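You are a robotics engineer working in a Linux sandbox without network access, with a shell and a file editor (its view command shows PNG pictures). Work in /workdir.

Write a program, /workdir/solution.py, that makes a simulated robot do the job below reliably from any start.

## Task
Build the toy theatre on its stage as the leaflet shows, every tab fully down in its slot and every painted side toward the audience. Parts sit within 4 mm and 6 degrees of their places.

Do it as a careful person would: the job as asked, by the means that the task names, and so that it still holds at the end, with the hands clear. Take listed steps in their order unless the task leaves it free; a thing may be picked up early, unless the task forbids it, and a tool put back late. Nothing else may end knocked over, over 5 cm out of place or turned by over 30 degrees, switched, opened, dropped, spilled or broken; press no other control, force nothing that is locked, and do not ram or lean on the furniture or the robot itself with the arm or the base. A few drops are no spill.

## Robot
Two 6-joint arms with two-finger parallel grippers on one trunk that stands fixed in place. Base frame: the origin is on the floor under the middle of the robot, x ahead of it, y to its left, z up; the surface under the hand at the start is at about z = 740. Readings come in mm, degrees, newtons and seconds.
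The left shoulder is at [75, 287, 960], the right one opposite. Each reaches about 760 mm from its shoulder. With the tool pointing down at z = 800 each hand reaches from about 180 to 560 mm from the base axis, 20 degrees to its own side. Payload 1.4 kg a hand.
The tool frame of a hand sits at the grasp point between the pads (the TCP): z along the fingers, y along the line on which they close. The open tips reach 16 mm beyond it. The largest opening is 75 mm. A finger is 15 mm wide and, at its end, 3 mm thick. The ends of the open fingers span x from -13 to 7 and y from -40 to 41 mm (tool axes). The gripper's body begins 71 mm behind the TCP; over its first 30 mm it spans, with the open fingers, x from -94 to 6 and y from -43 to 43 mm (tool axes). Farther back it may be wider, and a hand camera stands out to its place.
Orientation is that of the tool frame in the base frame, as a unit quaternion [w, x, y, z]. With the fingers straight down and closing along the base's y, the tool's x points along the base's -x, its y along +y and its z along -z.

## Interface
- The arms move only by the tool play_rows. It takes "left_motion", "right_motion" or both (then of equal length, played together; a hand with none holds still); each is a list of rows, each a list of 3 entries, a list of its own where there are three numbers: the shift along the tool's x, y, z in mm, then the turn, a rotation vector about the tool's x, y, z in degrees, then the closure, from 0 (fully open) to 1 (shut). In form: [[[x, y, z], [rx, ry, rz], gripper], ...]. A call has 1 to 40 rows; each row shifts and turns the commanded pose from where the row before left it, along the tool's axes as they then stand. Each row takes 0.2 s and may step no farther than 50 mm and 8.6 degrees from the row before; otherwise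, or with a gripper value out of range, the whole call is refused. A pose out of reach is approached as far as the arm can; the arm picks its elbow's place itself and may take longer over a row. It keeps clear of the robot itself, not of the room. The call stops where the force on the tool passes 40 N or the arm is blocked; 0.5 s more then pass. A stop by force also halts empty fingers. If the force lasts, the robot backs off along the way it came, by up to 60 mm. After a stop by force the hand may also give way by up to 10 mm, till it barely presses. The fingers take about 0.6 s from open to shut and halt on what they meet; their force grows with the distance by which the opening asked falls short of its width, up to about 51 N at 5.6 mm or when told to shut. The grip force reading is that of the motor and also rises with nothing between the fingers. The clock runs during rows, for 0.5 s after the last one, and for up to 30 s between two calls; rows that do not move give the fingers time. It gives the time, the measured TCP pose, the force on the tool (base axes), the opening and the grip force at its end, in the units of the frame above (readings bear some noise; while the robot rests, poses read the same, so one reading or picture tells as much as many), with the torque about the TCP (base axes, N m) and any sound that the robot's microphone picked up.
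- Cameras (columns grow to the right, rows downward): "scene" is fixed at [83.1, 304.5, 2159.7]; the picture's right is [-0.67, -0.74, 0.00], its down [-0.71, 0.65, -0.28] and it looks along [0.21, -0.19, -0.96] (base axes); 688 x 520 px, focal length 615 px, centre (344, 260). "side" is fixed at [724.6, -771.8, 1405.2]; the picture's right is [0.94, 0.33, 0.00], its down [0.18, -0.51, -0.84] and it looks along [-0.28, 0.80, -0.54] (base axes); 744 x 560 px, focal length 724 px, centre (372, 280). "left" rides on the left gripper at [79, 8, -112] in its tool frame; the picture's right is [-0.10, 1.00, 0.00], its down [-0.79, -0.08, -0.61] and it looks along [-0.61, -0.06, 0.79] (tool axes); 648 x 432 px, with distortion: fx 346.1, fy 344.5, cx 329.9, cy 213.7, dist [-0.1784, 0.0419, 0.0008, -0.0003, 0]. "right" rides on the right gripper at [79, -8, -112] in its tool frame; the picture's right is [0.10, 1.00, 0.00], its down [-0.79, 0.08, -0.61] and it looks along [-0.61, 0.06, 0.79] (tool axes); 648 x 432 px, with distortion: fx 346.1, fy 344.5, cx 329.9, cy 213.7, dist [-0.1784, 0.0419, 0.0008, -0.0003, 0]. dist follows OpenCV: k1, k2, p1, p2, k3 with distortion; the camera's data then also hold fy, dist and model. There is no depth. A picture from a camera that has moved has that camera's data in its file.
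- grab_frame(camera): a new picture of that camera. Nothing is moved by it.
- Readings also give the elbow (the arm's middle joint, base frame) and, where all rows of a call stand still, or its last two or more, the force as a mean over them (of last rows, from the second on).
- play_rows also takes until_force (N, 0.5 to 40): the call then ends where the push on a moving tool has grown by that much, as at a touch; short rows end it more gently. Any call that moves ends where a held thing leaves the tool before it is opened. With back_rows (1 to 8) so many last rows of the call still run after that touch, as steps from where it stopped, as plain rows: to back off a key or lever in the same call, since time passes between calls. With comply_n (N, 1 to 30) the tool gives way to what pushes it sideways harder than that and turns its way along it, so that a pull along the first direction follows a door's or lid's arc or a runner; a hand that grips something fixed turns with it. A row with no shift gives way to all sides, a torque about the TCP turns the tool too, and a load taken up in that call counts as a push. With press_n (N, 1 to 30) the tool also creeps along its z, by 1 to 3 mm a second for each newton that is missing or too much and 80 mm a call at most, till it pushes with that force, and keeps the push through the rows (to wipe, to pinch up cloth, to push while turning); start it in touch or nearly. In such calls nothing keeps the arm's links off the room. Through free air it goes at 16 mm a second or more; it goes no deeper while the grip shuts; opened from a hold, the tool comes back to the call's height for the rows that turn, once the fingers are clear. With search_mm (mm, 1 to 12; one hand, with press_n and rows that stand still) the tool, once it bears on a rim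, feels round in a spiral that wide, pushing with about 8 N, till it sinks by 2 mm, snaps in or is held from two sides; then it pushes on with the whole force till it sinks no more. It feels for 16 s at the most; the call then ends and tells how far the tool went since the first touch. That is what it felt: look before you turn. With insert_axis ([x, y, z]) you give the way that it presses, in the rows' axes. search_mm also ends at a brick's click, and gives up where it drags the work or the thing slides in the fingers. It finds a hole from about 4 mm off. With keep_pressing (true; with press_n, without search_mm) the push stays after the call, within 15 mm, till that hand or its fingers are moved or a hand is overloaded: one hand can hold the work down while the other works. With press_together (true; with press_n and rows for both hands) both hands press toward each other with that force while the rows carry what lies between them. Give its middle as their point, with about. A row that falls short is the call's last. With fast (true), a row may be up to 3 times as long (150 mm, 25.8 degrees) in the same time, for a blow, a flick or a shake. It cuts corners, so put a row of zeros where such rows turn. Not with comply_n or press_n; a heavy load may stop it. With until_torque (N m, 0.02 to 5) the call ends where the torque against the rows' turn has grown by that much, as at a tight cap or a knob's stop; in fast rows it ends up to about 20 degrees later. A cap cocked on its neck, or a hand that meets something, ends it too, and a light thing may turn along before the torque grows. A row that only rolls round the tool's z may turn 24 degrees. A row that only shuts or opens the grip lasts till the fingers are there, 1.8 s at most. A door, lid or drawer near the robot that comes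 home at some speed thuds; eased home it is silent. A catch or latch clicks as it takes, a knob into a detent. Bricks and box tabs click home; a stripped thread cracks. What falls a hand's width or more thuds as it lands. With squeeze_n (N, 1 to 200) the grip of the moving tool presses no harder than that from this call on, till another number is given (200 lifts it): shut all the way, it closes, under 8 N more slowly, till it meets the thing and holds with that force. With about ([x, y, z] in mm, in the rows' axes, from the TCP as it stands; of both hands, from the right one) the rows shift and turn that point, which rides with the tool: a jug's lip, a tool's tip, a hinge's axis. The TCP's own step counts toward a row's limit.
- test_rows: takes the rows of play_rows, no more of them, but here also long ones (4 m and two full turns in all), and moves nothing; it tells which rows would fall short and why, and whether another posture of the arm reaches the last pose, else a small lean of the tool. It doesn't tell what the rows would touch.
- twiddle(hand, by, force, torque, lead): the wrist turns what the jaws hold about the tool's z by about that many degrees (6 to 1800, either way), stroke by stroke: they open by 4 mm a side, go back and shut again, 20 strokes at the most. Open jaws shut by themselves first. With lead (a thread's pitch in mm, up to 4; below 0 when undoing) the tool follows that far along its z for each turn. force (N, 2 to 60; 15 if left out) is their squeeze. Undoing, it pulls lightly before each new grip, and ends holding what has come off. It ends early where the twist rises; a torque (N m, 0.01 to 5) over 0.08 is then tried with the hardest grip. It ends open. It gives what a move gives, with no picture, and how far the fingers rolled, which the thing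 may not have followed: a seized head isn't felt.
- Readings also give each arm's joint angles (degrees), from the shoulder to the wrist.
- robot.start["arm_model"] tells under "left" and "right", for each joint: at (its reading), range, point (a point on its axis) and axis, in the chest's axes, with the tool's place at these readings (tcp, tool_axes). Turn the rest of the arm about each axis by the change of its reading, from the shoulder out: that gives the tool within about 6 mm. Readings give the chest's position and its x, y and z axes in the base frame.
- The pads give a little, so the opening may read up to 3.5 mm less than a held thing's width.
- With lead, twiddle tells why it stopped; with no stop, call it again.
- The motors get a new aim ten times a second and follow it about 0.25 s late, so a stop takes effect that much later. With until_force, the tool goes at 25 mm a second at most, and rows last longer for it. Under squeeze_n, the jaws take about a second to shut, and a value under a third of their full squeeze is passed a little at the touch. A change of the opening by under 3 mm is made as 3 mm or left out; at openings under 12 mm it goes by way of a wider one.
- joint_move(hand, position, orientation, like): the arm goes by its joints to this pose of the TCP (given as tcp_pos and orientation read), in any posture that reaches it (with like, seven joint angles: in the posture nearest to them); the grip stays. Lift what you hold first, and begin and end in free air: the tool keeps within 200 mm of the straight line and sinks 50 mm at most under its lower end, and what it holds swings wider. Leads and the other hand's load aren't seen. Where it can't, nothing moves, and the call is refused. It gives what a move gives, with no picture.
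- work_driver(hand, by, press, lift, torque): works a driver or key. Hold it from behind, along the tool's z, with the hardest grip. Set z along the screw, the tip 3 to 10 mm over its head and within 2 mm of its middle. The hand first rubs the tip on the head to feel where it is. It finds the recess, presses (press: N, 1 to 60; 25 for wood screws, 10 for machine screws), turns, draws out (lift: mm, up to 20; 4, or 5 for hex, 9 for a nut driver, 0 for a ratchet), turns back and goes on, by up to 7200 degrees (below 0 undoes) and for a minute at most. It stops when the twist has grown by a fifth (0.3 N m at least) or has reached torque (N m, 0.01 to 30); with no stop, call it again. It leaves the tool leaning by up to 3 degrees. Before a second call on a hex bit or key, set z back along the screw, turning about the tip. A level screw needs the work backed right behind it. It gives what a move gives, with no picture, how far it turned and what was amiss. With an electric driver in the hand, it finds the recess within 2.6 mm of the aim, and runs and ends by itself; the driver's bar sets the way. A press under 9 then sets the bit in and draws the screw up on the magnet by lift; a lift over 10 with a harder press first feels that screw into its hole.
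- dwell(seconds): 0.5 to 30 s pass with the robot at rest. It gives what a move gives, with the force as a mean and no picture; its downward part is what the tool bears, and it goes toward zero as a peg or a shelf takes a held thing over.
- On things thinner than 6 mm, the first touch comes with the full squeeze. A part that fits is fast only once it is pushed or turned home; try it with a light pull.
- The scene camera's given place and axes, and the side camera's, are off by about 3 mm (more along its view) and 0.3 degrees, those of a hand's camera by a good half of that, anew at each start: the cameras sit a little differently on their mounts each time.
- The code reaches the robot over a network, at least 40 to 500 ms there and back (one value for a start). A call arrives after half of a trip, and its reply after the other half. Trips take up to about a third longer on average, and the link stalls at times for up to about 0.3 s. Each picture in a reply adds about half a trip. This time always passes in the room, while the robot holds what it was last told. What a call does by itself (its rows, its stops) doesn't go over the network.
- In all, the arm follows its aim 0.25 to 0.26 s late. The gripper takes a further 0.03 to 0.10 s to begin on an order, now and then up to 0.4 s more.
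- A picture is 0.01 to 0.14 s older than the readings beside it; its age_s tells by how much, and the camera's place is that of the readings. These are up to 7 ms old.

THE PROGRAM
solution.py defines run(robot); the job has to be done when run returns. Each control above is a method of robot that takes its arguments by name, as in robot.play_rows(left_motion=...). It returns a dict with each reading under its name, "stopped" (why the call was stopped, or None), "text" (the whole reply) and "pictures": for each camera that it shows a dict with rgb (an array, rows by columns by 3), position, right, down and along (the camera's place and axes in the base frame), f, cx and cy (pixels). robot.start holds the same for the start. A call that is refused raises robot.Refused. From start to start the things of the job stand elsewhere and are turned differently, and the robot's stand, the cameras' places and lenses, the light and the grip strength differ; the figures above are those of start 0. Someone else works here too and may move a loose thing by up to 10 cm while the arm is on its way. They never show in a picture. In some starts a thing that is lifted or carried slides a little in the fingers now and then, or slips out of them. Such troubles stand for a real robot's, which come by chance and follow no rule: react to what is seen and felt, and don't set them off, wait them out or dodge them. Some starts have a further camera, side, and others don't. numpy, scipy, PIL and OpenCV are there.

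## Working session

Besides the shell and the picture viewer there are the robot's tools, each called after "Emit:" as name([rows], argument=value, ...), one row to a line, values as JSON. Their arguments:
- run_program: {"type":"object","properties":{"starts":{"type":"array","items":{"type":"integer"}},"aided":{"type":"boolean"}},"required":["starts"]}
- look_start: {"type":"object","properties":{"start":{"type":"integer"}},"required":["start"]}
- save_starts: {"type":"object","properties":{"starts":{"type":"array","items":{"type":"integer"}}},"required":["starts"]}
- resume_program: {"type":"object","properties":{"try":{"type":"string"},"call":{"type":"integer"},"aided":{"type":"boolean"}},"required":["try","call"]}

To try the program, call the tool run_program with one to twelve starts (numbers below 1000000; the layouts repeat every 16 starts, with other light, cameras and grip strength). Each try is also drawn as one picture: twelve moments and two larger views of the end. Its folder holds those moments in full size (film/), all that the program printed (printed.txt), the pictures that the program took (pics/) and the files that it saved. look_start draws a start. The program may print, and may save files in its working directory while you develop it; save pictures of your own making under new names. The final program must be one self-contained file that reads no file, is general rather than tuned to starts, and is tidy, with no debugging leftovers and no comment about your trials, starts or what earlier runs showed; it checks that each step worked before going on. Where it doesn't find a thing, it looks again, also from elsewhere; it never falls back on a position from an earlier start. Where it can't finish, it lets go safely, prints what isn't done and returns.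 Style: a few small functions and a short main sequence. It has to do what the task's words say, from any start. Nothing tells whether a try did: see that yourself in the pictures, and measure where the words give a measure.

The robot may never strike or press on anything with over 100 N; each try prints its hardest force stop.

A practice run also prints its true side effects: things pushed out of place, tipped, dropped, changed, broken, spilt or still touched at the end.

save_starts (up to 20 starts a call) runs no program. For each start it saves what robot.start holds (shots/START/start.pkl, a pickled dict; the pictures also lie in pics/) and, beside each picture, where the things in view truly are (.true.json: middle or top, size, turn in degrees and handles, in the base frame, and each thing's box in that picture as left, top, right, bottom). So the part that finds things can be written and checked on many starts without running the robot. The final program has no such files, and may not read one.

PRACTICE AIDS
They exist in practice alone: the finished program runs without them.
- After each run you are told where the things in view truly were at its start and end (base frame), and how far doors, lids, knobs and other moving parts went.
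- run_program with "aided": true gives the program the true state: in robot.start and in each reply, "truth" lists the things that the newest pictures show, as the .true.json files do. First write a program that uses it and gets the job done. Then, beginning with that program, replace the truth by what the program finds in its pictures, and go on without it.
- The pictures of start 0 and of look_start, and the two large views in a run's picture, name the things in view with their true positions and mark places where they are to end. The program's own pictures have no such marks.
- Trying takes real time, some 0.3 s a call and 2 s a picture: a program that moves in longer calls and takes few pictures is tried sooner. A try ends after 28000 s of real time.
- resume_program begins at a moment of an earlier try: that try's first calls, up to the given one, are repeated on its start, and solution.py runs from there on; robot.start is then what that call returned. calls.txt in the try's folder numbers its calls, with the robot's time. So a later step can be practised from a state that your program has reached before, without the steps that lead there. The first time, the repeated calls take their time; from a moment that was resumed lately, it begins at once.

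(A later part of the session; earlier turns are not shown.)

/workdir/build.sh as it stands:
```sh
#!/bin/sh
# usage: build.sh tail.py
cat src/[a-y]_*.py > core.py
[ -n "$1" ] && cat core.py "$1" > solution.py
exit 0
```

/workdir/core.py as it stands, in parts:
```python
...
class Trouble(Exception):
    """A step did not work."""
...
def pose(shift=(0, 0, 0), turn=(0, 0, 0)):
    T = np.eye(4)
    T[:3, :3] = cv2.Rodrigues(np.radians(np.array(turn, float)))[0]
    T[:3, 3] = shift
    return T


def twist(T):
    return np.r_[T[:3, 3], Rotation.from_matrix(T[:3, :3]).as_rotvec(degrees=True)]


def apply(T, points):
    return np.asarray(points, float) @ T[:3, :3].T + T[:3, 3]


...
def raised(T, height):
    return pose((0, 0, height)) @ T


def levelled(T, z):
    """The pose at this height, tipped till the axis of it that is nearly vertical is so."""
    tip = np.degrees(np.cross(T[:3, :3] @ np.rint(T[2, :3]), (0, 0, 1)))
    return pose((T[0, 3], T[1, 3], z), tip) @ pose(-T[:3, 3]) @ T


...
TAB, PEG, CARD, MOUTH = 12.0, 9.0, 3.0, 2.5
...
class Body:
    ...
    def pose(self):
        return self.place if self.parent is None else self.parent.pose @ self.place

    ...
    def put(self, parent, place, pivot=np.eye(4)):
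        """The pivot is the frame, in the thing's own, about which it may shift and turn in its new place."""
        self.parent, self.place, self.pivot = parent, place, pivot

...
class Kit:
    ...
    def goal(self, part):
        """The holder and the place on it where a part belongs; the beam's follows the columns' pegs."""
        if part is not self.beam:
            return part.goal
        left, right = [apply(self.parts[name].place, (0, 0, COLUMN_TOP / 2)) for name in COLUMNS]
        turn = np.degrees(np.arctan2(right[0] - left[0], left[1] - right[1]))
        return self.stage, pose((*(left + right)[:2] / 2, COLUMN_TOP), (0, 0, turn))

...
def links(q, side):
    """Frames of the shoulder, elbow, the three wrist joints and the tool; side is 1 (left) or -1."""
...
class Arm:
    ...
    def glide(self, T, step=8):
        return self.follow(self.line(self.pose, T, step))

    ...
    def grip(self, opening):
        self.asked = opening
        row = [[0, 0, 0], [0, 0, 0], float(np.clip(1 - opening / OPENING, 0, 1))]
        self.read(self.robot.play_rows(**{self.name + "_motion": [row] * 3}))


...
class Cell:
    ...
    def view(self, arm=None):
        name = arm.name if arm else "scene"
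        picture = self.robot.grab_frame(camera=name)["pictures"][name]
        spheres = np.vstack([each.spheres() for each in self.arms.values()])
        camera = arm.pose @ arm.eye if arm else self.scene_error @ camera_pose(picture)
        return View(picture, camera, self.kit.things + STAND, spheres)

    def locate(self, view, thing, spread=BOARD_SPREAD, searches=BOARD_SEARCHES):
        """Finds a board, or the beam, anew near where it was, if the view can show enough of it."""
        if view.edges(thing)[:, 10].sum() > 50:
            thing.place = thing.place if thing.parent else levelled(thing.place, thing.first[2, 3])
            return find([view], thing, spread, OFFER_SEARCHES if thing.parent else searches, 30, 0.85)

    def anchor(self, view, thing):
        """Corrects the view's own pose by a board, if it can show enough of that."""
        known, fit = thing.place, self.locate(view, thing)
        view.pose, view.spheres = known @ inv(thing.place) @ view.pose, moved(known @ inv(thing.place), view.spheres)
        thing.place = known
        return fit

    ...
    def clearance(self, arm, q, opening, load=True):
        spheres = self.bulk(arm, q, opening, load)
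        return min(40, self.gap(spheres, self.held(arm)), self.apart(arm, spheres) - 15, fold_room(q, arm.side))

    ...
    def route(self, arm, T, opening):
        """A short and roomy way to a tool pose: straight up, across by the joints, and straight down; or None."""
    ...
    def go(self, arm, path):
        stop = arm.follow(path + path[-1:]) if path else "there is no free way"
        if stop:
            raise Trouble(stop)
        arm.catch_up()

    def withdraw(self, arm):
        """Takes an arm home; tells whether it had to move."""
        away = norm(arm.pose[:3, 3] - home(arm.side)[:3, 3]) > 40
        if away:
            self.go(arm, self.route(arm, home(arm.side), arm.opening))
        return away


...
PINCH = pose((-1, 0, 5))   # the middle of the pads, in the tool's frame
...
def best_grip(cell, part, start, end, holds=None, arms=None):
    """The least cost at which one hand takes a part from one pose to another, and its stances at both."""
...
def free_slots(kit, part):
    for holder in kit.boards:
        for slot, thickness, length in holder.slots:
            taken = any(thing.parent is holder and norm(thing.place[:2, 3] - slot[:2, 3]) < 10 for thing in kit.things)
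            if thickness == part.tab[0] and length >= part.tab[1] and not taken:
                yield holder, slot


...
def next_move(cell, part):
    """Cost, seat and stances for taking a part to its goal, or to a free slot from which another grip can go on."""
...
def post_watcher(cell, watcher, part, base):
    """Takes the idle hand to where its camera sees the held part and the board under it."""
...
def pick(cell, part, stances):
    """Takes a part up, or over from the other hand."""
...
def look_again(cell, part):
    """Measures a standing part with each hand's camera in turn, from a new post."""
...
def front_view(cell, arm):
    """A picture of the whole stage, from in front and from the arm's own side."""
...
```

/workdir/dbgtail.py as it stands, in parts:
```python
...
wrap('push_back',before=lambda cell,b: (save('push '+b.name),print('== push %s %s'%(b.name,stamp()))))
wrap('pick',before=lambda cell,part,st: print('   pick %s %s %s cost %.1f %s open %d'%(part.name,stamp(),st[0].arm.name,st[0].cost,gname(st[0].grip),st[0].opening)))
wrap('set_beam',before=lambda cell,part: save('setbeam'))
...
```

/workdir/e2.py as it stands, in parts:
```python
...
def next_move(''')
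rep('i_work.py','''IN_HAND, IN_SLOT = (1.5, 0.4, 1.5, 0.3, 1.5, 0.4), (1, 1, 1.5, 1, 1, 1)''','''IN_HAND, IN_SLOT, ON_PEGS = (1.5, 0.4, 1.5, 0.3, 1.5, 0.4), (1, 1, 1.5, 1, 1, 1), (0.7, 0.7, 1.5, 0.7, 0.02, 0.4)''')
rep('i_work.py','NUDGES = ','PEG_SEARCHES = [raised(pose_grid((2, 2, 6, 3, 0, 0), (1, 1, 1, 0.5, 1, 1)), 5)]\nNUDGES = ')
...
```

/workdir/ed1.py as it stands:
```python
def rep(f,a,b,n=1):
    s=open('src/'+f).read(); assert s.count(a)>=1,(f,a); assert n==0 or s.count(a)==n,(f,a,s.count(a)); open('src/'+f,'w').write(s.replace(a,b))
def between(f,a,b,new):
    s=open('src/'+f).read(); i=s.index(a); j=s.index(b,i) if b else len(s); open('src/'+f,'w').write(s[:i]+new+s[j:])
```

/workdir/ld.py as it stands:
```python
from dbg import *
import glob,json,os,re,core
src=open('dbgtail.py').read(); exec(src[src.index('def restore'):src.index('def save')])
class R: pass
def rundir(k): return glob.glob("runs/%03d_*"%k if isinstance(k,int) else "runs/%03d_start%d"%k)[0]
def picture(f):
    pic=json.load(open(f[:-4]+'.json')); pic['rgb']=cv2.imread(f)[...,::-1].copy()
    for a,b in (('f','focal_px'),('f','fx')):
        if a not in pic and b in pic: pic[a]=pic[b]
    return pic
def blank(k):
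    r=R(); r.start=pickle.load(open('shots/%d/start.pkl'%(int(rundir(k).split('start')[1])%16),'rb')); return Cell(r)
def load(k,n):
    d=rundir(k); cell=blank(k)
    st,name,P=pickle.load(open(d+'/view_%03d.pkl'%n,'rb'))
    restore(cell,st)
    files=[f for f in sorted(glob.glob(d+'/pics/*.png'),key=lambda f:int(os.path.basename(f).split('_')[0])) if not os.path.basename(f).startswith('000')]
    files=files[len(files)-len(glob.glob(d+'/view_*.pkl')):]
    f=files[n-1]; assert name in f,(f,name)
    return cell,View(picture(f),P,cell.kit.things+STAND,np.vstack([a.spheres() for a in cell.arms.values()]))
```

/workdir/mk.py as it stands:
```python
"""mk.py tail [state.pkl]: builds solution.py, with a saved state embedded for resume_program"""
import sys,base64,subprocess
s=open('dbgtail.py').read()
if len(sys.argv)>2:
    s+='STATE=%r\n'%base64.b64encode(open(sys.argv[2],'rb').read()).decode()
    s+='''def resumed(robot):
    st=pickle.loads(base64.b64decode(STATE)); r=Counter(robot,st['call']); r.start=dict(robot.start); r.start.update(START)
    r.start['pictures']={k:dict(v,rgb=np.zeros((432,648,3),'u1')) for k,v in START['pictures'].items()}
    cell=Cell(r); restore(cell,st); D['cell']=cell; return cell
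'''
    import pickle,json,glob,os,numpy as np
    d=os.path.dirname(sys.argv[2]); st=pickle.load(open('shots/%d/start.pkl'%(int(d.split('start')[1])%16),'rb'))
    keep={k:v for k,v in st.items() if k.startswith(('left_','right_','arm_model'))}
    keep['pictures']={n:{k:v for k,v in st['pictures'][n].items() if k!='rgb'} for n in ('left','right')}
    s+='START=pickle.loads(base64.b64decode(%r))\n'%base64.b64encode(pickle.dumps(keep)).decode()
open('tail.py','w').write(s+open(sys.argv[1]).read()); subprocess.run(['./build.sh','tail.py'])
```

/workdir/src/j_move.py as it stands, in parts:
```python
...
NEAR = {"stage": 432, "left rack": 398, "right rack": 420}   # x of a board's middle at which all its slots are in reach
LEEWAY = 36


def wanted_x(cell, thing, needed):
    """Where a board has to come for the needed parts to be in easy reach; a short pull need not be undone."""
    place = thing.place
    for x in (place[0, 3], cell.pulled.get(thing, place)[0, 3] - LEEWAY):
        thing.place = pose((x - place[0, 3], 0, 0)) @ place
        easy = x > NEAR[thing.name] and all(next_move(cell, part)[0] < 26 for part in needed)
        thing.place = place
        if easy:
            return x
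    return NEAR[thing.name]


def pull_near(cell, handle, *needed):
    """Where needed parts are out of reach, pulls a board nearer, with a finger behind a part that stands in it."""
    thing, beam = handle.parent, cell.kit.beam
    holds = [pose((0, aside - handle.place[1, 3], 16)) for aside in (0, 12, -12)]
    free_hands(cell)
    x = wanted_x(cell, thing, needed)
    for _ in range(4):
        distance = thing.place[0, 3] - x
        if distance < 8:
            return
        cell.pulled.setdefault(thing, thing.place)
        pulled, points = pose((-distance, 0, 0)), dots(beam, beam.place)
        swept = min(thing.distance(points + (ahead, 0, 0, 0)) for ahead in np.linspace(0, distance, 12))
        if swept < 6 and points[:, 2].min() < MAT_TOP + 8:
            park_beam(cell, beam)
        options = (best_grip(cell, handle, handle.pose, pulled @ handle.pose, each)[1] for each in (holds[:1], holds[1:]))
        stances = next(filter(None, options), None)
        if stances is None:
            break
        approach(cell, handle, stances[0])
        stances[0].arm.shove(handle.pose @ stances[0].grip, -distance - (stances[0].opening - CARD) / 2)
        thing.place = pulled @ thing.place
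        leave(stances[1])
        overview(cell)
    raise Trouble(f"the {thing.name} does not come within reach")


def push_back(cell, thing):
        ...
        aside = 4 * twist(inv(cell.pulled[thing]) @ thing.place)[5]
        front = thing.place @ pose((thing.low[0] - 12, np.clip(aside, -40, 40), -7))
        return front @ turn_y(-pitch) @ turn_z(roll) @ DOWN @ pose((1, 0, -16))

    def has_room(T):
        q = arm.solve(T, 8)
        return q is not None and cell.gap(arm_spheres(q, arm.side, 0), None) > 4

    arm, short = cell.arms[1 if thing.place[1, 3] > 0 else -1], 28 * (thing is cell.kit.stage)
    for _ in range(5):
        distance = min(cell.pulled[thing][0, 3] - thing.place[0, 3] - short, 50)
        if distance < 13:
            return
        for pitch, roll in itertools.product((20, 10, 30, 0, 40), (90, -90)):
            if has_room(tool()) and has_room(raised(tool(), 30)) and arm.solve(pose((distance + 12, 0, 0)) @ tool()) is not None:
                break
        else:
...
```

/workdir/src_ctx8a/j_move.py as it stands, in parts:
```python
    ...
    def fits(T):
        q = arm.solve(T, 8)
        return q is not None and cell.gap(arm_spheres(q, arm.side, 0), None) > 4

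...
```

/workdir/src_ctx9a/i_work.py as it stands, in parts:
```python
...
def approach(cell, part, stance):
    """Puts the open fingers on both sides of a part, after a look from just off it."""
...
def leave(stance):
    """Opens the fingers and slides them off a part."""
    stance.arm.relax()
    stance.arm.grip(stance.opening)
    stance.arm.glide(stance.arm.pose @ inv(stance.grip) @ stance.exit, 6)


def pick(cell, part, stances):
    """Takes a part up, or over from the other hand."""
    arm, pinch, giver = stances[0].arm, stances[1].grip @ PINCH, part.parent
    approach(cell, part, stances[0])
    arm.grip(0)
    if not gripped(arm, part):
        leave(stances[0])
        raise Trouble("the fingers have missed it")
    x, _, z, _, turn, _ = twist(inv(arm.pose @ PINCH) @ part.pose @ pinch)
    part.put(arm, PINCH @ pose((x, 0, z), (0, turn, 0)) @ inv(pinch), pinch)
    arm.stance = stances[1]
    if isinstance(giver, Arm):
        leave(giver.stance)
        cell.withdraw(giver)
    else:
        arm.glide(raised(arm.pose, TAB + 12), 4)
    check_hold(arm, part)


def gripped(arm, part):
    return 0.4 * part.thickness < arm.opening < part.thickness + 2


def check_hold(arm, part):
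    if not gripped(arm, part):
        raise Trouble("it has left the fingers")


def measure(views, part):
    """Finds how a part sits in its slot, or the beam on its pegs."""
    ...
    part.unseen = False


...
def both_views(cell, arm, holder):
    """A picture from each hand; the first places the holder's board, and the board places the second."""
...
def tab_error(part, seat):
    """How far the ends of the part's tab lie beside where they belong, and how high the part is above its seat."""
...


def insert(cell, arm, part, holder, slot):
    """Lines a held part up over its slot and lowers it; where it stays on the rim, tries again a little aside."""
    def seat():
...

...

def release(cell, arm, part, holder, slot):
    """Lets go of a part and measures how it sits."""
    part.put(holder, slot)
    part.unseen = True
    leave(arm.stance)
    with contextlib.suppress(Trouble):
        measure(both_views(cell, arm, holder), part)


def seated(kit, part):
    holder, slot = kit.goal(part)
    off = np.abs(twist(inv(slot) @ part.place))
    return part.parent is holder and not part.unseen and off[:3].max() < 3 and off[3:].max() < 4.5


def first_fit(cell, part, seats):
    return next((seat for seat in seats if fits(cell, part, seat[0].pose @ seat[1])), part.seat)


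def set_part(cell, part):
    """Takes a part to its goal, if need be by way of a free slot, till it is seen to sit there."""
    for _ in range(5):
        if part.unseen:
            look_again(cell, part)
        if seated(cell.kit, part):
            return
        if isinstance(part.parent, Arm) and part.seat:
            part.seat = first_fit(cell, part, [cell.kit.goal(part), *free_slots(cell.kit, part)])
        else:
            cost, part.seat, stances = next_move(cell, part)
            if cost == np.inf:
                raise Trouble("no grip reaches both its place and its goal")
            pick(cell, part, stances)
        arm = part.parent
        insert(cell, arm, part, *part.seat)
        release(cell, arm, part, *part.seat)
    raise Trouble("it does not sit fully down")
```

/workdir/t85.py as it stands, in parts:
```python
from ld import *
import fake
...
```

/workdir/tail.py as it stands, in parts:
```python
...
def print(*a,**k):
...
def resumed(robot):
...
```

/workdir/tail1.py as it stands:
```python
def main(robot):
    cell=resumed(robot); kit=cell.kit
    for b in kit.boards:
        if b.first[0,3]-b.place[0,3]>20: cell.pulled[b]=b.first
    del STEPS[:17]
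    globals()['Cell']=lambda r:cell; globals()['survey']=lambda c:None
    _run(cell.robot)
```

Emit:
resume_program(try="026_start56", call=594)

```text
start 56: the program ran to its end; ended at 1797 s after 23 calls; force stops 0; side effects: th pierrot is still touched; picture: runs/028_start56/film.png
truly, at the start (base frame, mm): toy stage middle [484.0, 132.0, 760.0], turned -90.0 degrees; cream bridge middle [460.0, 464.0, 795.0], turned -90.0 degrees; black gondola middle [405.0, 361.0, 781.0], turned -90.0 degrees; teal wave strip middle [350.0, 456.0, 771.0], turned -90.0 degrees; red harlequin figure middle [404.0, -178.0, 791.0], turned -90.0 degrees; pink lady figure middle [403.0, -235.0, 791.0], turned -90.0 degrees; white clown figure middle [404.0, -67.0, 794.0], turned -90.0 degrees; black doctor figure middle [404.0, -123.0, 792.0], turned -90.0 degrees; orange house middle [515.0, 344.0, 822.0], turned -90.0 degrees; pink house middle [515.0, 434.0, 822.0], turned -90.0 degrees; blue backdrop middle [572.0, 413.0, 829.0], turned -90.0 degrees; left red curtain middle [569.0, -81.0, 822.0], turned -90.0 degrees; right red curtain middle [569.0, -160.0, 822.0], turned -90.0 degrees; gold mask crest middle [349.0, -150.0, 784.0], turned -90.0 degrees; striped column middle [514.0, -195.0, 829.0], turned -90.0 degrees; striped column middle [513.0, -242.0, 829.0], turned -90.0 degrees
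truly, at the end (base frame, mm): toy stage middle [451.0, 132.0, 760.0], turned -91.0 degrees; cream bridge middle [509.0, 130.0, 800.0], turned -91.0 degrees; black gondola middle [482.0, 130.0, 786.0], turned -91.0 degrees; teal wave strip middle [453.0, 131.0, 776.0], turned -91.0 degrees; red harlequin figure middle [427.0, 186.0, 796.0], turned -91.0 degrees; pink lady figure middle [426.0, 150.0, 796.0], turned -91.0 degrees; white clown figure middle [425.0, 118.0, 815.0], turned -90.0 degrees; black doctor figure middle [424.0, 78.0, 797.0], turned -91.0 degrees; orange house middle [509.0, 214.0, 827.0], turned -91.0 degrees; pink house middle [507.0, 46.0, 827.0], turned -91.0 degrees; blue backdrop middle [541.0, 130.0, 834.0], turned -91.0 degrees; left red curtain middle [400.0, 225.0, 827.0], turned -91.0 degrees; right red curtain middle [395.0, 41.0, 827.0], turned -92.0 degrees; gold mask crest middle [348.0, -150.0, 784.0], turned -90.0 degrees; striped column middle [372.0, 250.0, 834.0], turned -90.0 degrees; striped column middle [366.0, 18.0, 834.0], turned -91.0 degrees
!look again clown t0 c594 p0 r1
!lift 0 821.4401941452707 [0.3, -1.4, 1.1]
!lift 6 826.2081988673924 [-0.1, 0.1, 1.8]
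!lift 6 831.1023544800217 [1.5, -0.5, 1.8]
!lift 6 835.7732135165262 [0.8, -0.5, 1.9]
done t1796 c617 p6 r94
```

```bash
cd /workdir; cat >> t85.py <<'E'
print(np.round(np.array(path),1))
E
python3 t85.py | tail -18 | head -10
cat > tail2.py <<'E'
def main(robot):
    cell=resumed(robot); kit=cell.kit; part=kit.parts['clown']; part.unseen=True
    look_again(cell,part); cost,part.seat,stances=next_move(cell,part); arm=stances[0].arm; other=cell.arms[-arm.side]
    pick(cell,part,stances)
    post_watcher(cell,other,kit.parts['lady'],kit.stage)
    cell.anchor(cell.view(other),kit.stage)
    path=cell.route(arm,raised(kit.stage.pose@part.goal[1],34)@inv(part.place),2.2); print(arm.q); print(np.array(path))
    print([int(cell.clearance(arm,q,2.2)) for q in path])
    cell.go(arm,path)
    cell.anchor(cell.view(other),kit.stage)
E
python3 mk.py tail2.py runs/026_start56/st_594_setbeam.pkl
```

```text
[[ 50.   64.7  34.   63.8  79.2 -38.7]
 [ 50.   66.1  27.7  68.7  79.2 -38.7]
 [ 50.   66.1  27.7  68.7  79.2 -38.7]
 [ 49.5  65.1  27.3  69.3  78.  -38.7]
 [ 49.   64.   26.9  70.   76.7 -38.6]
 [ 48.5  62.9  26.5  70.6  75.5 -38.6]
 [ 48.1  61.9  26.2  71.3  74.2 -38.5]
 [ 47.6  60.8  25.8  71.9  72.9 -38.4]
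 [ 47.1  59.8  25.4  72.6  71.7 -38.4]
 [ 46.6  58.7  25.   73.2  70.4 -38.3]
```

Emit:
resume_program(try="026_start56", call=594)

```text
start 56: the program ran to its end; ended at 1790 s after 19 calls; force stops 0; side effects: th pierrot is still touched; picture: runs/029_start56/film.png
truly, at the start (base frame, mm): toy stage middle [484.0, 132.0, 760.0], turned -90.0 degrees; cream bridge middle [460.0, 464.0, 795.0], turned -90.0 degrees; black gondola middle [405.0, 361.0, 781.0], turned -90.0 degrees; teal wave strip middle [350.0, 456.0, 771.0], turned -90.0 degrees; red harlequin figure middle [404.0, -178.0, 791.0], turned -90.0 degrees; pink lady figure middle [403.0, -235.0, 791.0], turned -90.0 degrees; white clown figure middle [404.0, -67.0, 794.0], turned -90.0 degrees; black doctor figure middle [404.0, -123.0, 792.0], turned -90.0 degrees; orange house middle [515.0, 344.0, 822.0], turned -90.0 degrees; pink house middle [515.0, 434.0, 822.0], turned -90.0 degrees; blue backdrop middle [572.0, 413.0, 829.0], turned -90.0 degrees; left red curtain middle [569.0, -81.0, 822.0], turned -90.0 degrees; right red curtain middle [569.0, -160.0, 822.0], turned -90.0 degrees; gold mask crest middle [349.0, -150.0, 784.0], turned -90.0 degrees; striped column middle [514.0, -195.0, 829.0], turned -90.0 degrees; striped column middle [513.0, -242.0, 829.0], turned -90.0 degrees
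truly, at the end (base frame, mm): toy stage middle [452.0, 132.0, 760.0], turned -91.0 degrees; cream bridge middle [510.0, 131.0, 800.0], turned -91.0 degrees; black gondola middle [482.0, 131.0, 786.0], turned -91.0 degrees; teal wave strip middle [454.0, 132.0, 776.0], turned -91.0 degrees; red harlequin figure middle [427.0, 187.0, 796.0], turned -92.0 degrees; pink lady figure middle [426.0, 151.0, 796.0], turned -91.0 degrees; white clown figure middle [426.0, 118.0, 839.0], turned -92.0 degrees; black doctor figure middle [424.0, 78.0, 797.0], turned -91.0 degrees; orange house middle [509.0, 215.0, 827.0], turned -91.0 degrees; pink house middle [508.0, 47.0, 827.0], turned -92.0 degrees; blue backdrop middle [542.0, 131.0, 834.0], turned -91.0 degrees; left red curtain middle [400.0, 225.0, 827.0], turned -91.0 degrees; right red curtain middle [396.0, 42.0, 827.0], turned -91.0 degrees; gold mask crest middle [348.0, -150.0, 784.0], turned -90.0 degrees; striped column middle [373.0, 250.0, 834.0], turned -90.0 degrees; striped column middle [367.0, 18.0, 834.0], turned -91.0 degrees
!look again clown t0 c594 p0 r1
done t1790 c613 p4 r66
```

```bash
cd /workdir; cut -c1-150 runs/029_start56/log.txt
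```

```text
   !look again clown t0 c594 p0 r1
       post 0.54
       loc v1 stage n134 0.86 at[-33.2  -2.6   1.1  -0.3   0.   -1.2]
     fit v1 clown n69 0.80 mv[ 0.1  1.4  3.4 -9.9 -1.9  0. ]
   pick clown t1742 c600 p1 r22 right cost 13.0 pinch(0,36) z=(-0.00,0.50,-0.87) open 29
       loc v2 stage n107 0.87 at[-32.6  -0.1   2.    0.5  -0.   -1.3]
       grip 0 2.2
       post 0.27
       loc v3 stage n129 0.89 at[-31.7  -1.4   0.1  -0.4   0.3  -1.3]
[ 49.4  64.5  37.7  61.   78.1 -38.3]
[[ 49.4  65.   33.3  64.9  78.1 -38.3]
 [ 49.4  66.7  26.7  69.9  78.1 -38.3]
 [ 49.4  66.7  26.7  69.9  78.1 -38.3]
 [ 49.   65.6  26.3  70.5  77.  -38.4]
 [ 48.5  64.5  25.9  71.1  75.9 -38.4]
 [ 48.1  63.4  25.5  71.8  74.8 -38.4]
 [ 47.7  62.3  25.1  72.4  73.7 -38.5]
 [ 47.2  61.2  24.7  73.   72.6 -38.5]
 [ 46.8  60.2  24.3  73.6  71.5 -38.5]
 [ 46.3  59.1  23.9  74.2  70.4 -38.6]
 [ 46.3  59.1  23.9  74.2  70.4 -38.6]
 [ 46.3  55.4  34.5  67.3  70.4 -38.6]
 [ 46.3  53.8  40.9  62.4  70.4 -38.6]
 [ 46.3  53.   45.8  58.3  70.4 -38.6]
 [ 46.3  52.7  49.8  54.7  70.4 -38.6]
 [ 46.3  52.8  53.1  51.3  70.4 -38.6]
 [ 46.3  53.1  56.   48.1  70.4 -38.6]
 [ 46.3  53.7  58.4  45.2  70.4 -38.6]]
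[7, 12, 12, 14, 20, 26, 35, 40, 40, 40, 40, 40, 40, 29, 20, 12, 11, 5]
       loc v4 stage n139 0.90 at[-31.2  -1.3   0.5  -0.4   0.2  -1.2]
done t1790 c613 p4 r66
```

```bash
cd /workdir; cat > tail2.py <<'E'
def main(robot):
    cell=resumed(robot); kit=cell.kit; part=kit.parts['clown']
    views=[front_view(cell,arm) for arm in cell.arms.values()]
    look_again(cell,kit.parts['bridge'])
    look_again(cell,part); cost,part.seat,stances=next_move(cell,part); arm=stances[0].arm; other=cell.arms[-arm.side]
    pick(cell,part,stances)
    print('cmd-reading',twist(inv(arm.reading)@arm.command),'off',arm.offsets,cell.robot.last['right_wrist_force'])
    path=cell.route(arm,raised(kit.stage.pose@part.goal[1],34)@inv(part.place),2.2); print(arm.q)
    for q in path: print(q,apply(inv(kit.stage.pose),links(q,-1)[-1][:3,3]),int(cell.clearance(arm,q,2.2)))
    cell.go(arm,path); print(cell.robot.last['text'][:300])
    cell.locate(cell.view(arm),kit.stage)
E
python3 mk.py tail2.py runs/026_start56/st_594_setbeam.pkl
```

```text
(no output)
```

Emit:
resume_program(try="026_start56", call=594)

```text
start 56: the program ran to its end; ended at 1835 s after 25 calls; force stops 0; side effects: th pierrot is still touched; picture: runs/030_start56/film.png
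truly, at the start (base frame, mm): toy stage middle [484.0, 132.0, 760.0], turned -90.0 degrees; cream bridge middle [460.0, 464.0, 795.0], turned -90.0 degrees; black gondola middle [405.0, 361.0, 781.0], turned -90.0 degrees; teal wave strip middle [350.0, 456.0, 771.0], turned -90.0 degrees; red harlequin figure middle [404.0, -178.0, 791.0], turned -90.0 degrees; pink lady figure middle [403.0, -235.0, 791.0], turned -90.0 degrees; white clown figure middle [404.0, -67.0, 794.0], turned -90.0 degrees; black doctor figure middle [404.0, -123.0, 792.0], turned -90.0 degrees; orange house middle [515.0, 344.0, 822.0], turned -90.0 degrees; pink house middle [515.0, 434.0, 822.0], turned -90.0 degrees; blue backdrop middle [572.0, 413.0, 829.0], turned -90.0 degrees; left red curtain middle [569.0, -81.0, 822.0], turned -90.0 degrees; right red curtain middle [569.0, -160.0, 822.0], turned -90.0 degrees; gold mask crest middle [349.0, -150.0, 784.0], turned -90.0 degrees; striped column middle [514.0, -195.0, 829.0], turned -90.0 degrees; striped column middle [513.0, -242.0, 829.0], turned -90.0 degrees
truly, at the end (base frame, mm): toy stage middle [451.0, 132.0, 760.0], turned -91.0 degrees; cream bridge middle [509.0, 130.0, 800.0], turned -91.0 degrees; black gondola middle [481.0, 130.0, 786.0], turned -91.0 degrees; teal wave strip middle [453.0, 131.0, 776.0], turned -91.0 degrees; red harlequin figure middle [427.0, 186.0, 796.0], turned -91.0 degrees; pink lady figure middle [426.0, 150.0, 796.0], turned -92.0 degrees; white clown figure middle [420.0, 115.0, 831.0], turned -92.0 degrees; black doctor figure middle [424.0, 78.0, 797.0], turned -91.0 degrees; orange house middle [509.0, 214.0, 827.0], turned -92.0 degrees; pink house middle [507.0, 46.0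, 827.0], turned -91.0 degrees; blue backdrop middle [540.0, 130.0, 834.0], turned -91.0 degrees; left red curtain middle [399.0, 225.0, 827.0], turned -91.0 degrees; right red curtain middle [395.0, 41.0, 827.0], turned -92.0 degrees; gold mask crest middle [348.0, -150.0, 784.0], turned -90.0 degrees; striped column middle [372.0, 249.0, 834.0], turned -90.0 degrees; striped column middle [366.0, 18.0, 834.0], turned -91.0 degrees
done t1835 c619 p6 r92
```

```bash
cd /workdir; cut -c1-150 runs/030_start56/log.txt | tail -n +9
```

```text
   look again clown t1784 c607 p3 r50
       post 0.37
       loc v4 stage n189 0.91 at[-33.7  -1.2  -0.3  -0.1   0.2  -1.3]
     fit v4 clown n75 0.81 mv[ -0.    1.6   3.7 -10.3  -2.3   0.1]
   pick clown t1803 c610 p4 r65 right cost 13.5 pinch(0,36) z=(-0.00,0.50,-0.87) open 29
       loc v5 stage n93 0.85 at[-35.1   2.3   1.1   0.5   0.1  -1. ]
       grip 0 2.2
cmd-reading [-2.4  1.2 -5.1  0.2  0.1  0.2] off [-0.2  0.   0.3  1.8 -2.6 -2.9] [-0.6, -0.7, -0.8]
[ 50.   64.7  37.5  59.9  78.6 -38.5]
[ 50.   65.3  33.1  63.8  78.6 -38.5] [-26.8 -11.9  79.7] 5
[ 50.   66.9  26.4  68.8  78.6 -38.5] [-26.8 -11.7  94.7] 10
[ 50.   66.9  26.4  68.8  78.6 -38.5] [-26.8 -11.7  94.7] 10
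[ 49.5  65.7  26.1  69.5  77.3 -38.5] [-26.2 -12.3 106.4] 13
[ 49.   64.6  25.9  70.1  76.1 -38.5] [-25.8 -13.  118.1] 19
[ 48.6  63.5  25.6  70.8  74.9 -38.4] [-25.6 -14.  129.9] 25
[ 48.1  62.3  25.3  71.4  73.6 -38.4] [-25.5 -15.1 141.7] 35
[ 47.6  61.2  25.1  72.1  72.4 -38.4] [-25.6 -16.5 153.5] 40
[ 47.1  60.   24.8  72.7  71.1 -38.4] [-25.9 -18.  165.4] 40
[ 46.7  58.9  24.5  73.3  69.9 -38.3] [-26.4 -19.8 177.2] 40
[ 46.7  58.9  24.5  73.3  69.9 -38.3] [-26.4 -19.8 177.2] 40
[ 46.7  55.4  34.8  66.6  69.9 -38.3] [-26.3 -19.9 162.2] 40
[ 46.7  53.8  41.1  61.8  69.9 -38.3] [-26.3 -20.  147.2] 40
[ 46.7  53.1  46.   57.7  69.9 -38.3] [-26.2 -20.1 132.2] 29
[ 46.7  52.8  49.9  54.   69.9 -38.3] [-26.2 -20.2 117.2] 20
[ 46.7  52.8  53.2  50.7  69.9 -38.3] [-26.2 -20.4 102.2] 12
[ 46.7  53.2  56.   47.5  69.9 -38.3] [-26.1 -20.5  87.2] 11
[ 46.7  53.8  58.4  44.6  69.9 -38.3] [-26.1 -20.6  72.2] 5
time: 1834.7
left_tcp_pos: [286.7, 398.6, 1021.4]
left_orientation: [0.122, -0.028, 0.992, -0.02]
left_wrist_force: [-1.1, -1.4, -3.0]
left_moment: [-0.04, -0.05, 0.03]
left_grip_width: 46.6
left_finger_force: 0.2
left_joint angles: [-24.9, -6.8, 0.0, 100.7, 74.1, 82.5, -20.8]
left_elbow: [50.0, 294
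       loc v6 stage n148 0.87 at[-33.   -0.1   0.6   0.4   0.1  -1.2]
done t1835 c619 p6 r92
```

```bash
cd /workdir; cat > e14.py <<'E'
from ed1 import *
between('i_work.py','def pick(','def gripped','''def grasp(cell, part, stances):
    arm, pinch = stances[0].arm, stances[1].grip @ PINCH
    approach(cell, part, stances[0])
    arm.grip(0)
    if not gripped(arm, part):
        leave(stances[0])
        raise Trouble("the fingers have missed it")
    x, _, z, _, turn, _ = twist(inv(arm.pose @ PINCH) @ part.pose @ pinch)
    part.put(arm, PINCH @ pose((x, 0, z), (0, turn, 0)) @ inv(pinch), pinch)
    arm.stance = stances[1]


def pick(cell, part, stances):
    """Takes a part up, or over from the other hand."""
    arm, giver = stances[0].arm, part.parent
    grasp(cell, part, stances)
    if isinstance(giver, Arm):
        leave(giver.stance)
        cell.withdraw(giver)
    else:
        arm.glide(raised(arm.pose, TAB + 12), 4)
    check_hold(arm, part)


''')
between('i_work.py','def first_fit',None,'''def first_fit(cell, part, seats):
    return next((seat for seat in seats if fits(cell, part, seat[0].pose @ seat[1])), part.seat)


def cocked(kit, part):
    """Whether a card's tab is in the right slot, though not fully down."""
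    return part.tab[0] == CARD and part.parent is part.goal[0] and norm((part.place - part.goal[1])[:3, 3]) < 7


def press_home(cell, part):
    """Turns a cocked card upright and presses it down."""
    holder, slot = part.seat = part.goal
    stances = best_grip(cell, part, part.pose, holder.pose @ slot)[1]
    if stances is None:
        raise Trouble("no grip reaches it")
    grasp(cell, part, stances)
    arm = part.parent
    arm.glide(levelled(part.pose, part.pose[2, 3]) @ inv(part.place), 2)
    arm.glide(raised(arm.pose, -tab_error(part, holder.pose @ slot)[1] - 4), 2)


def carry(cell, part):
    """Brings a part into its goal, or into a free slot on the way there."""
    if isinstance(part.parent, Arm) and part.seat:
        part.seat = first_fit(cell, part, [cell.kit.goal(part), *free_slots(cell.kit, part)])
    else:
        cost, part.seat, stances = next_move(cell, part)
        if cost == np.inf:
            raise Trouble("no grip reaches both its place and its goal")
        pick(cell, part, stances)
    insert(cell, part.parent, part, *part.seat)


def set_part(cell, part):
    """Works on a part till it is seen to sit in its goal."""
    for _ in range(5):
        if part.unseen:
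            look_again(cell, part)
        if seated(cell.kit, part):
            return
        if cocked(part):
            press_home(cell, part)
        else:
            carry(cell, part)
        release(cell, part.parent, part, *part.seat)
    raise Trouble("it does not sit fully down")


''')
rep('i_work.py','def cocked(kit, part):','def cocked(part):')
E
python3 e14.py; python3 mk.py tail1.py runs/026_start56/st_594_setbeam.pkl; sed -i "s/^wrap('pick',/wrap('press_home',before=lambda cell,part: print('   !press',part.name,stamp()))\nwrap('pick',/" dbgtail.py; python3 mk.py tail1.py runs/026_start56/st_594_setbeam.pkl; tail -c 300 src/i_work.py; head -c 200 src/j_move.py
```

```text
en:
            look_again(cell, part)
        if seated(cell.kit, part):
            return
        if cocked(part):
            press_home(cell, part)
        else:
            carry(cell, part)
        release(cell, part.parent, part, *part.seat)
    raise Trouble("it does not sit fully down")


# ---------------------------------------------------------------- the beam

def lay_down(cell, arm, part, spot):
    cell.travel(arm, raised(spot, 25) @ inv(part.place))
    arm.settle(raised(spot, 6
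```

Emit:
resume_program(try="026_start56", call=594)

```text
start 56: the program ran to its end; ended at 1771 s after 10 calls; force stops 0; side effects: none; picture: runs/031_start56/film.png
truly, at the start (base frame, mm): toy stage middle [484.0, 132.0, 760.0], turned -90.0 degrees; cream bridge middle [460.0, 464.0, 795.0], turned -90.0 degrees; black gondola middle [405.0, 361.0, 781.0], turned -90.0 degrees; teal wave strip middle [350.0, 456.0, 771.0], turned -90.0 degrees; red harlequin figure middle [404.0, -178.0, 791.0], turned -90.0 degrees; pink lady figure middle [403.0, -235.0, 791.0], turned -90.0 degrees; white clown figure middle [404.0, -67.0, 794.0], turned -90.0 degrees; black doctor figure middle [404.0, -123.0, 792.0], turned -90.0 degrees; orange house middle [515.0, 344.0, 822.0], turned -90.0 degrees; pink house middle [515.0, 434.0, 822.0], turned -90.0 degrees; blue backdrop middle [572.0, 413.0, 829.0], turned -90.0 degrees; left red curtain middle [569.0, -81.0, 822.0], turned -90.0 degrees; right red curtain middle [569.0, -160.0, 822.0], turned -90.0 degrees; gold mask crest middle [349.0, -150.0, 784.0], turned -90.0 degrees; striped column middle [514.0, -195.0, 829.0], turned -90.0 degrees; striped column middle [513.0, -242.0, 829.0], turned -90.0 degrees
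truly, at the end (base frame, mm): toy stage middle [451.0, 132.0, 760.0], turned -91.0 degrees; cream bridge middle [509.0, 130.0, 800.0], turned -91.0 degrees; black gondola middle [481.0, 130.0, 786.0], turned -91.0 degrees; teal wave strip middle [453.0, 131.0, 776.0], turned -91.0 degrees; red harlequin figure middle [427.0, 186.0, 796.0], turned -91.0 degrees; pink lady figure middle [426.0, 150.0, 796.0], turned -92.0 degrees; white clown figure middle [425.0, 119.0, 802.0], turned -91.0 degrees; black doctor figure middle [424.0, 78.0, 797.0], turned -91.0 degrees; orange house middle [509.0, 214.0, 827.0], turned -92.0 degrees; pink house middle [507.0, 46.0, 827.0], turned -91.0 degrees; blue backdrop middle [540.0, 130.0, 834.0], turned -91.0 degrees; left red curtain middle [399.0, 225.0, 827.0], turned -91.0 degrees; right red curtain middle [395.0, 41.0, 827.0], turned -92.0 degrees; gold mask crest middle [348.0, -150.0, 784.0], turned -90.0 degrees; striped column middle [372.0, 249.0, 834.0], turned -90.0 degrees; striped column middle [366.0, 18.0, 834.0], turned -91.0 degrees
^
  File "solution.py", line 1729, in g
    if before: before(*a)
               ~~~~~~^^^^
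  File "solution.py", line 1765, in <lambda>
    wrap('look_again',before=lambda cell,part: print('   %slook again'%('!'*part.unseen),part.name,stamp()))
                                                                        ~~~^~~~~~~~~~~~
TypeError: can't multiply sequence by non-int of type 'numpy.bool'
```

```bash
cd /workdir; sed -i "s/'!'\*part.unseen/'!'*int(part.unseen)/" dbgtail.py; python3 mk.py tail1.py runs/026_start56/st_594_setbeam.pkl
```

```text
(no output)
```

Emit:
resume_program(try="026_start56", call=594)

```text
start 56: the program ran to its end; ended at 2354 s after 194 calls; force stops 0; side effects: none; picture: runs/032_start56/film.png
truly, at the start (base frame, mm): toy stage middle [484.0, 132.0, 760.0], turned -90.0 degrees; cream bridge middle [460.0, 464.0, 795.0], turned -90.0 degrees; black gondola middle [405.0, 361.0, 781.0], turned -90.0 degrees; teal wave strip middle [350.0, 456.0, 771.0], turned -90.0 degrees; red harlequin figure middle [404.0, -178.0, 791.0], turned -90.0 degrees; pink lady figure middle [403.0, -235.0, 791.0], turned -90.0 degrees; white clown figure middle [404.0, -67.0, 794.0], turned -90.0 degrees; black doctor figure middle [404.0, -123.0, 792.0], turned -90.0 degrees; orange house middle [515.0, 344.0, 822.0], turned -90.0 degrees; pink house middle [515.0, 434.0, 822.0], turned -90.0 degrees; blue backdrop middle [572.0, 413.0, 829.0], turned -90.0 degrees; left red curtain middle [569.0, -81.0, 822.0], turned -90.0 degrees; right red curtain middle [569.0, -160.0, 822.0], turned -90.0 degrees; gold mask crest middle [349.0, -150.0, 784.0], turned -90.0 degrees; striped column middle [514.0, -195.0, 829.0], turned -90.0 degrees; striped column middle [513.0, -242.0, 829.0], turned -90.0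 degrees
truly, at the end (base frame, mm): toy stage middle [451.0, 132.0, 760.0], turned -91.0 degrees; cream bridge middle [509.0, 130.0, 800.0], turned -91.0 degrees; black gondola middle [481.0, 130.0, 786.0], turned -91.0 degrees; teal wave strip middle [453.0, 131.0, 776.0], turned -91.0 degrees; red harlequin figure middle [427.0, 186.0, 796.0], turned -91.0 degrees; pink lady figure middle [426.0, 150.0, 796.0], turned -91.0 degrees; white clown figure middle [425.0, 113.0, 799.0], turned -91.0 degrees; black doctor figure middle [424.0, 78.0, 797.0], turned -91.0 degrees; orange house middle [509.0, 214.0, 827.0], turned -92.0 degrees; pink house middle [507.0, 46.0, 827.0], turned -91.0 degrees; blue backdrop middle [538.0, 130.0, 834.0], turned -91.0 degrees; left red curtain middle [399.0, 224.0, 827.0], turned -91.0 degrees; right red curtain middle [395.0, 41.0, 827.0], turned -92.0 degrees; gold mask crest middle [370.0, 133.0, 939.0], turned -91.0 degrees; striped column middle [372.0, 249.0, 834.0], turned -90.0 degrees; striped column middle [366.0, 17.0, 834.0], turned -91.0 degrees
!look again clown t1770 c604 p2 r55
!press clown t1801 c607 p3 r73
The theatre is built.
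done t2353 c788 p50 r674
```

```bash
cd /workdir; grep -v "tab \|loc v" runs/032_start56/log.txt | cut -c1-130 | sed -n '4,200p' | grep -v "fit v2" | head -70
```

```text
== clown t1770 c604 p2 r55
   !look again clown t1770 c604 p2 r55
       post 0.41
     fit v3 clown n63 0.78 mv[-0.   0.8 -0.5 -8.6  2.8  0.2]
   !press clown t1801 c607 p3 r73
       grip 0 2.3
       grip 29.0 29.3
     fit v6 clown n45 0.92 mv[ -0.    2.1  12.7 -17.8   0.4  -0.2]
   released clown False [ -0.    2.1  12.7 -17.8   0.4  -0.2]
   pick clown t1844 c622 p6 r125 left cost 4.6 pinch(-0,44) z=(0.00,-0.00,-1.00) open 29
       grip 0 2.0
   insert t1870 c628 p7 r143 left rack [ 55. -70.   0.]
       post 0.50
     fit v9 clown n83 0.80 mv[-0.2  0.6 -9.6 19.3  0.1 -0.1]
     fit v11 clown n66 0.63 mv[-0.   0.1 -1.5  0.6 -0.   0.1]
     fit v13 clown n77 0.71 mv[-0.1 -0.7  0.8 -0.9  0.1 -0.1]
     fit v15 clown n83 0.71 mv[-0.1 -0.1  1.  -0.2  0.1 -0.1]
       grip 29.0 29.0
     fit v17 clown n105 0.71 mv[ 0.4  0.1 -0.1  0.3  0.  -0.1]
   released clown False [ 0.4  0.1 -0.1  0.3  0.  -0.1]
   pick clown t1928 c652 p17 r232 left cost 5.7 pinch(0,44) z=(-0.00,-0.64,-0.77) open 29
       grip 0 2.3
   insert t1946 c658 p18 r245 stage [-26. -18.   0.]
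       post 0.73
       grip 29.0 29.3
   released clown True [ 0.4  0.  -0.9  1.5 -0.1  0.2]
       spot [-60.  272.   -5.3  -0.   -0.   -3. ]
       post 1.00
beam t2059 c688 p28 r398 [-68.4 280.1  -5.3   0.   -0.   -0.7]
== beam t2059 c688 p28 r398
   pick beam t2059 c688 p28 r398 left cost 5.1 pinch(0,17) z=(-0.00,-0.00,-1.00) open 50
       grip 0 21.5
   insert t2081 c694 p29 r411 stage [-82.1  -0.1 126. ]
       post 0.78
     fit v31 beam n301 0.85 mv[-0.1 -3.4 -2.5  0.  -0.1 -0.1]
     fit v33 beam n311 0.88 mv[-0.2 -0.1 -0.1 -0.1 -0.1 -0.1]
       grip 50.0 50.5
     fit v35 beam n553 0.93 mv[ 0.1 -0.2 -0.1 -0.  -0.  -0. ]
   released beam True [ 0.1 -0.2 -0.1 -0.  -0.  -0. ]
== crest t2129 c714 p35 r475
   pick crest t2129 c714 p35 r476 left cost 7.2 pinch(0,27) z=(0.00,-0.34,-0.94) open 29
       grip 0 2.2
   insert t2167 c725 p37 r500 beam [ 0.  0. 24.]
       post 0.76
     fit v39 beam n396 0.94 mv[ 0.4 -0.  -0.3  0.1 -0.   0.1]
     fit v39 crest n116 0.82 mv[ 0.1  1.7 -1.6 -0.5 -0.  -0.1]
     fit v41 beam n384 0.93 mv[ 0.1  0.3 -0.2 -0.1 -0.  -0.1]
     fit v41 crest n109 0.84 mv[ 0.1 -0.4 -0.4  0.6 -0.1 -0.2]
       grip 29.0 29.2
     fit v43 beam n455 0.96 mv[-0.1 -0.1  0.2 -0.  -0.   0. ]
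     fit v43 crest n130 0.66 mv[-1.1 -0.4  0.8 -0.6  1.8 -0.2]
   released crest True [-1.1 -0.4  0.8 -0.6  1.8 -0.2]
== push stage t2212 c742 p43 r573
== push left rack t2212 c742 p43 r573
       shove 54 t2251 c764 p44 r598 [50.5  0.1  1.6]
== straighten t2252 c766 p45 r602
   look again backdrop t2252 c766 p45 r602
       post 0.65
     fit v46 backdrop n113 0.69 mv[ 0.1  0.3  0.1 -0.1  0.7  0.1]
       grip 4.5 4.0
       grip 29.0 29.0
   look again backdrop t2307 c780 p48 r645
       post 0.64
     fit v49 backdrop n84 0.81 mv[ 0.4  1.2 -0.3 -0.1  0.1 -0.5]
   straightened [ 0.4  1.2 -0.3 -0.1  0.1 -0.5]
The theatre is built.
done t2353 c788 p50 r674
```

```bash
cd /workdir; cat > e15.py <<'E'
from ed1 import *
between('i_work.py','def release(','def first_fit','''def release(cell, arm, part, holder, slot):
    """Lets go of a part and measures how it sits; a bad finding is left to a second look."""
    part.put(holder, slot)
    part.unseen = True
    leave(arm.stance)
    with contextlib.suppress(Trouble):
        measure(both_views(cell, arm, holder), part)
    if not sits(part, holder, slot):
        part.place, part.unseen = slot, True


def sits(part, holder, slot):
    off = np.abs(twist(inv(slot) @ part.place))
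    return part.parent is holder and not part.unseen and off[:3].max() < 3 and off[3:].max() < 4.5


def seated(kit, part):
    return sits(part, *kit.goal(part))


''')
rep('i_work.py','''    arm = part.parent
    arm.glide(levelled''','''    arm = part.parent
    post_watcher(cell, cell.arms[-arm.side], part, holder.base)
    arm.glide(levelled''')
E
python3 e15.py; python3 mk.py tail0.py; cp -r src src_ctx9b; timeout 550 python3 fake.py 2 2>&1 | tail -5 | cut -c1-600
```

```text
layout 2 (490, -4) [pull right rack 36] [pull left rack 67] brid:L14 gond:L14 wave:L16 [pull stage 36 parked] harl:R10 lady:R9 clow:R10 doct:R9 phou:L18 ohou:L13 back:L19 lcur:R16 rcur:R12 lcol:R15 rcol:R10 Traceback (most recent call last):
  File "/workdir/fake.py", line 37, in <module>
    for f,n,*more in [(lambda c,p:inspect_beam(c),'beam')]+STEPS+[(push_back,b) for b in kit.boards]:
        ^^^^^^^^^
ValueError: not enough values to unpack (expected at least 2, got 1)
```

```bash
cd /workdir; cat > e16.py <<'E'
from ed1 import *
between('j_move.py','def wanted_x','def pull_near','''def wanted_x(cell, thing, needed):
    """Where a board has to come for the needed parts to be in easy reach."""
    place = thing.place
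    short = [cell.pulled.get(thing, place)[0, 3] - LEEWAY] if thing is cell.kit.stage else []
    for x in [place[0, 3]] + short:
        thing.place = pose((x - place[0, 3], 0, 0)) @ place
        easy = x > NEAR[thing.name] and all(next_move(cell, part)[0] < 26 for part in needed)
        thing.place = place
        if easy:
            return x
    return NEAR[thing.name]


''')
rep('j_move.py',"LEEWAY = 36\n","LEEWAY = 36   # the stage may stay this much nearer; pushing it back shakes what stands on it\n")
rep('j_move.py',"28 * (thing is cell.kit.stage)","(LEEWAY - 8) * (thing is cell.kit.stage)")
E
python3 e16.py; python3 mk.py tail0.py; sed -i "s/+STEPS+\[(push_back,b) for b in kit.boards\]:/+[s for s in STEPS if len(s)>1]+[(lambda c,b: b in c.pulled and push_back(c,b),b) for b in kit.boards]+[(straighten,'backdrop')]:/" fake.py; (timeout 500 python3 fake.py 10 2>&1 | tail -5 | cut -c1-600) & (timeout 500 python3 fake.py 0 2>&1 | tail -5 | cut -c1-600); wait
```

```text
layout 0 (485, 40) [pull right rack 40] [pull left rack 62] brid:L13 gond:L13 wave:L14 [pull stage 36 parked] harl:R11 lady:R10 clow:R10 doct:R10 phou:L17 ohou:L12 back:L21 lcur:R16 rcur:R12 lcol:R16 rcol:R10 beam:L10 beam:L10 cres:R11 
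   !! straighten backdrop TROUBLE the backdrop is not seen in its slot ['straighten', 'look_again'] 
layout 10 (523, 52) [pull right rack 78] [pull left rack 100] brid:L17 gond:L16 wave:L15 [pull stage 91 parked] harl:R11 lady:R10 clow:R10 doct:R9 phou:L14 ohou:L11 back:L16 lcur:R16 rcur:R12 lcol:R16 rcol:R10 beam:L9 beam:L9 cres:R11 
   !! straighten backdrop TROUBLE the backdrop is not seen in its slot ['straighten', 'look_again'] 
```

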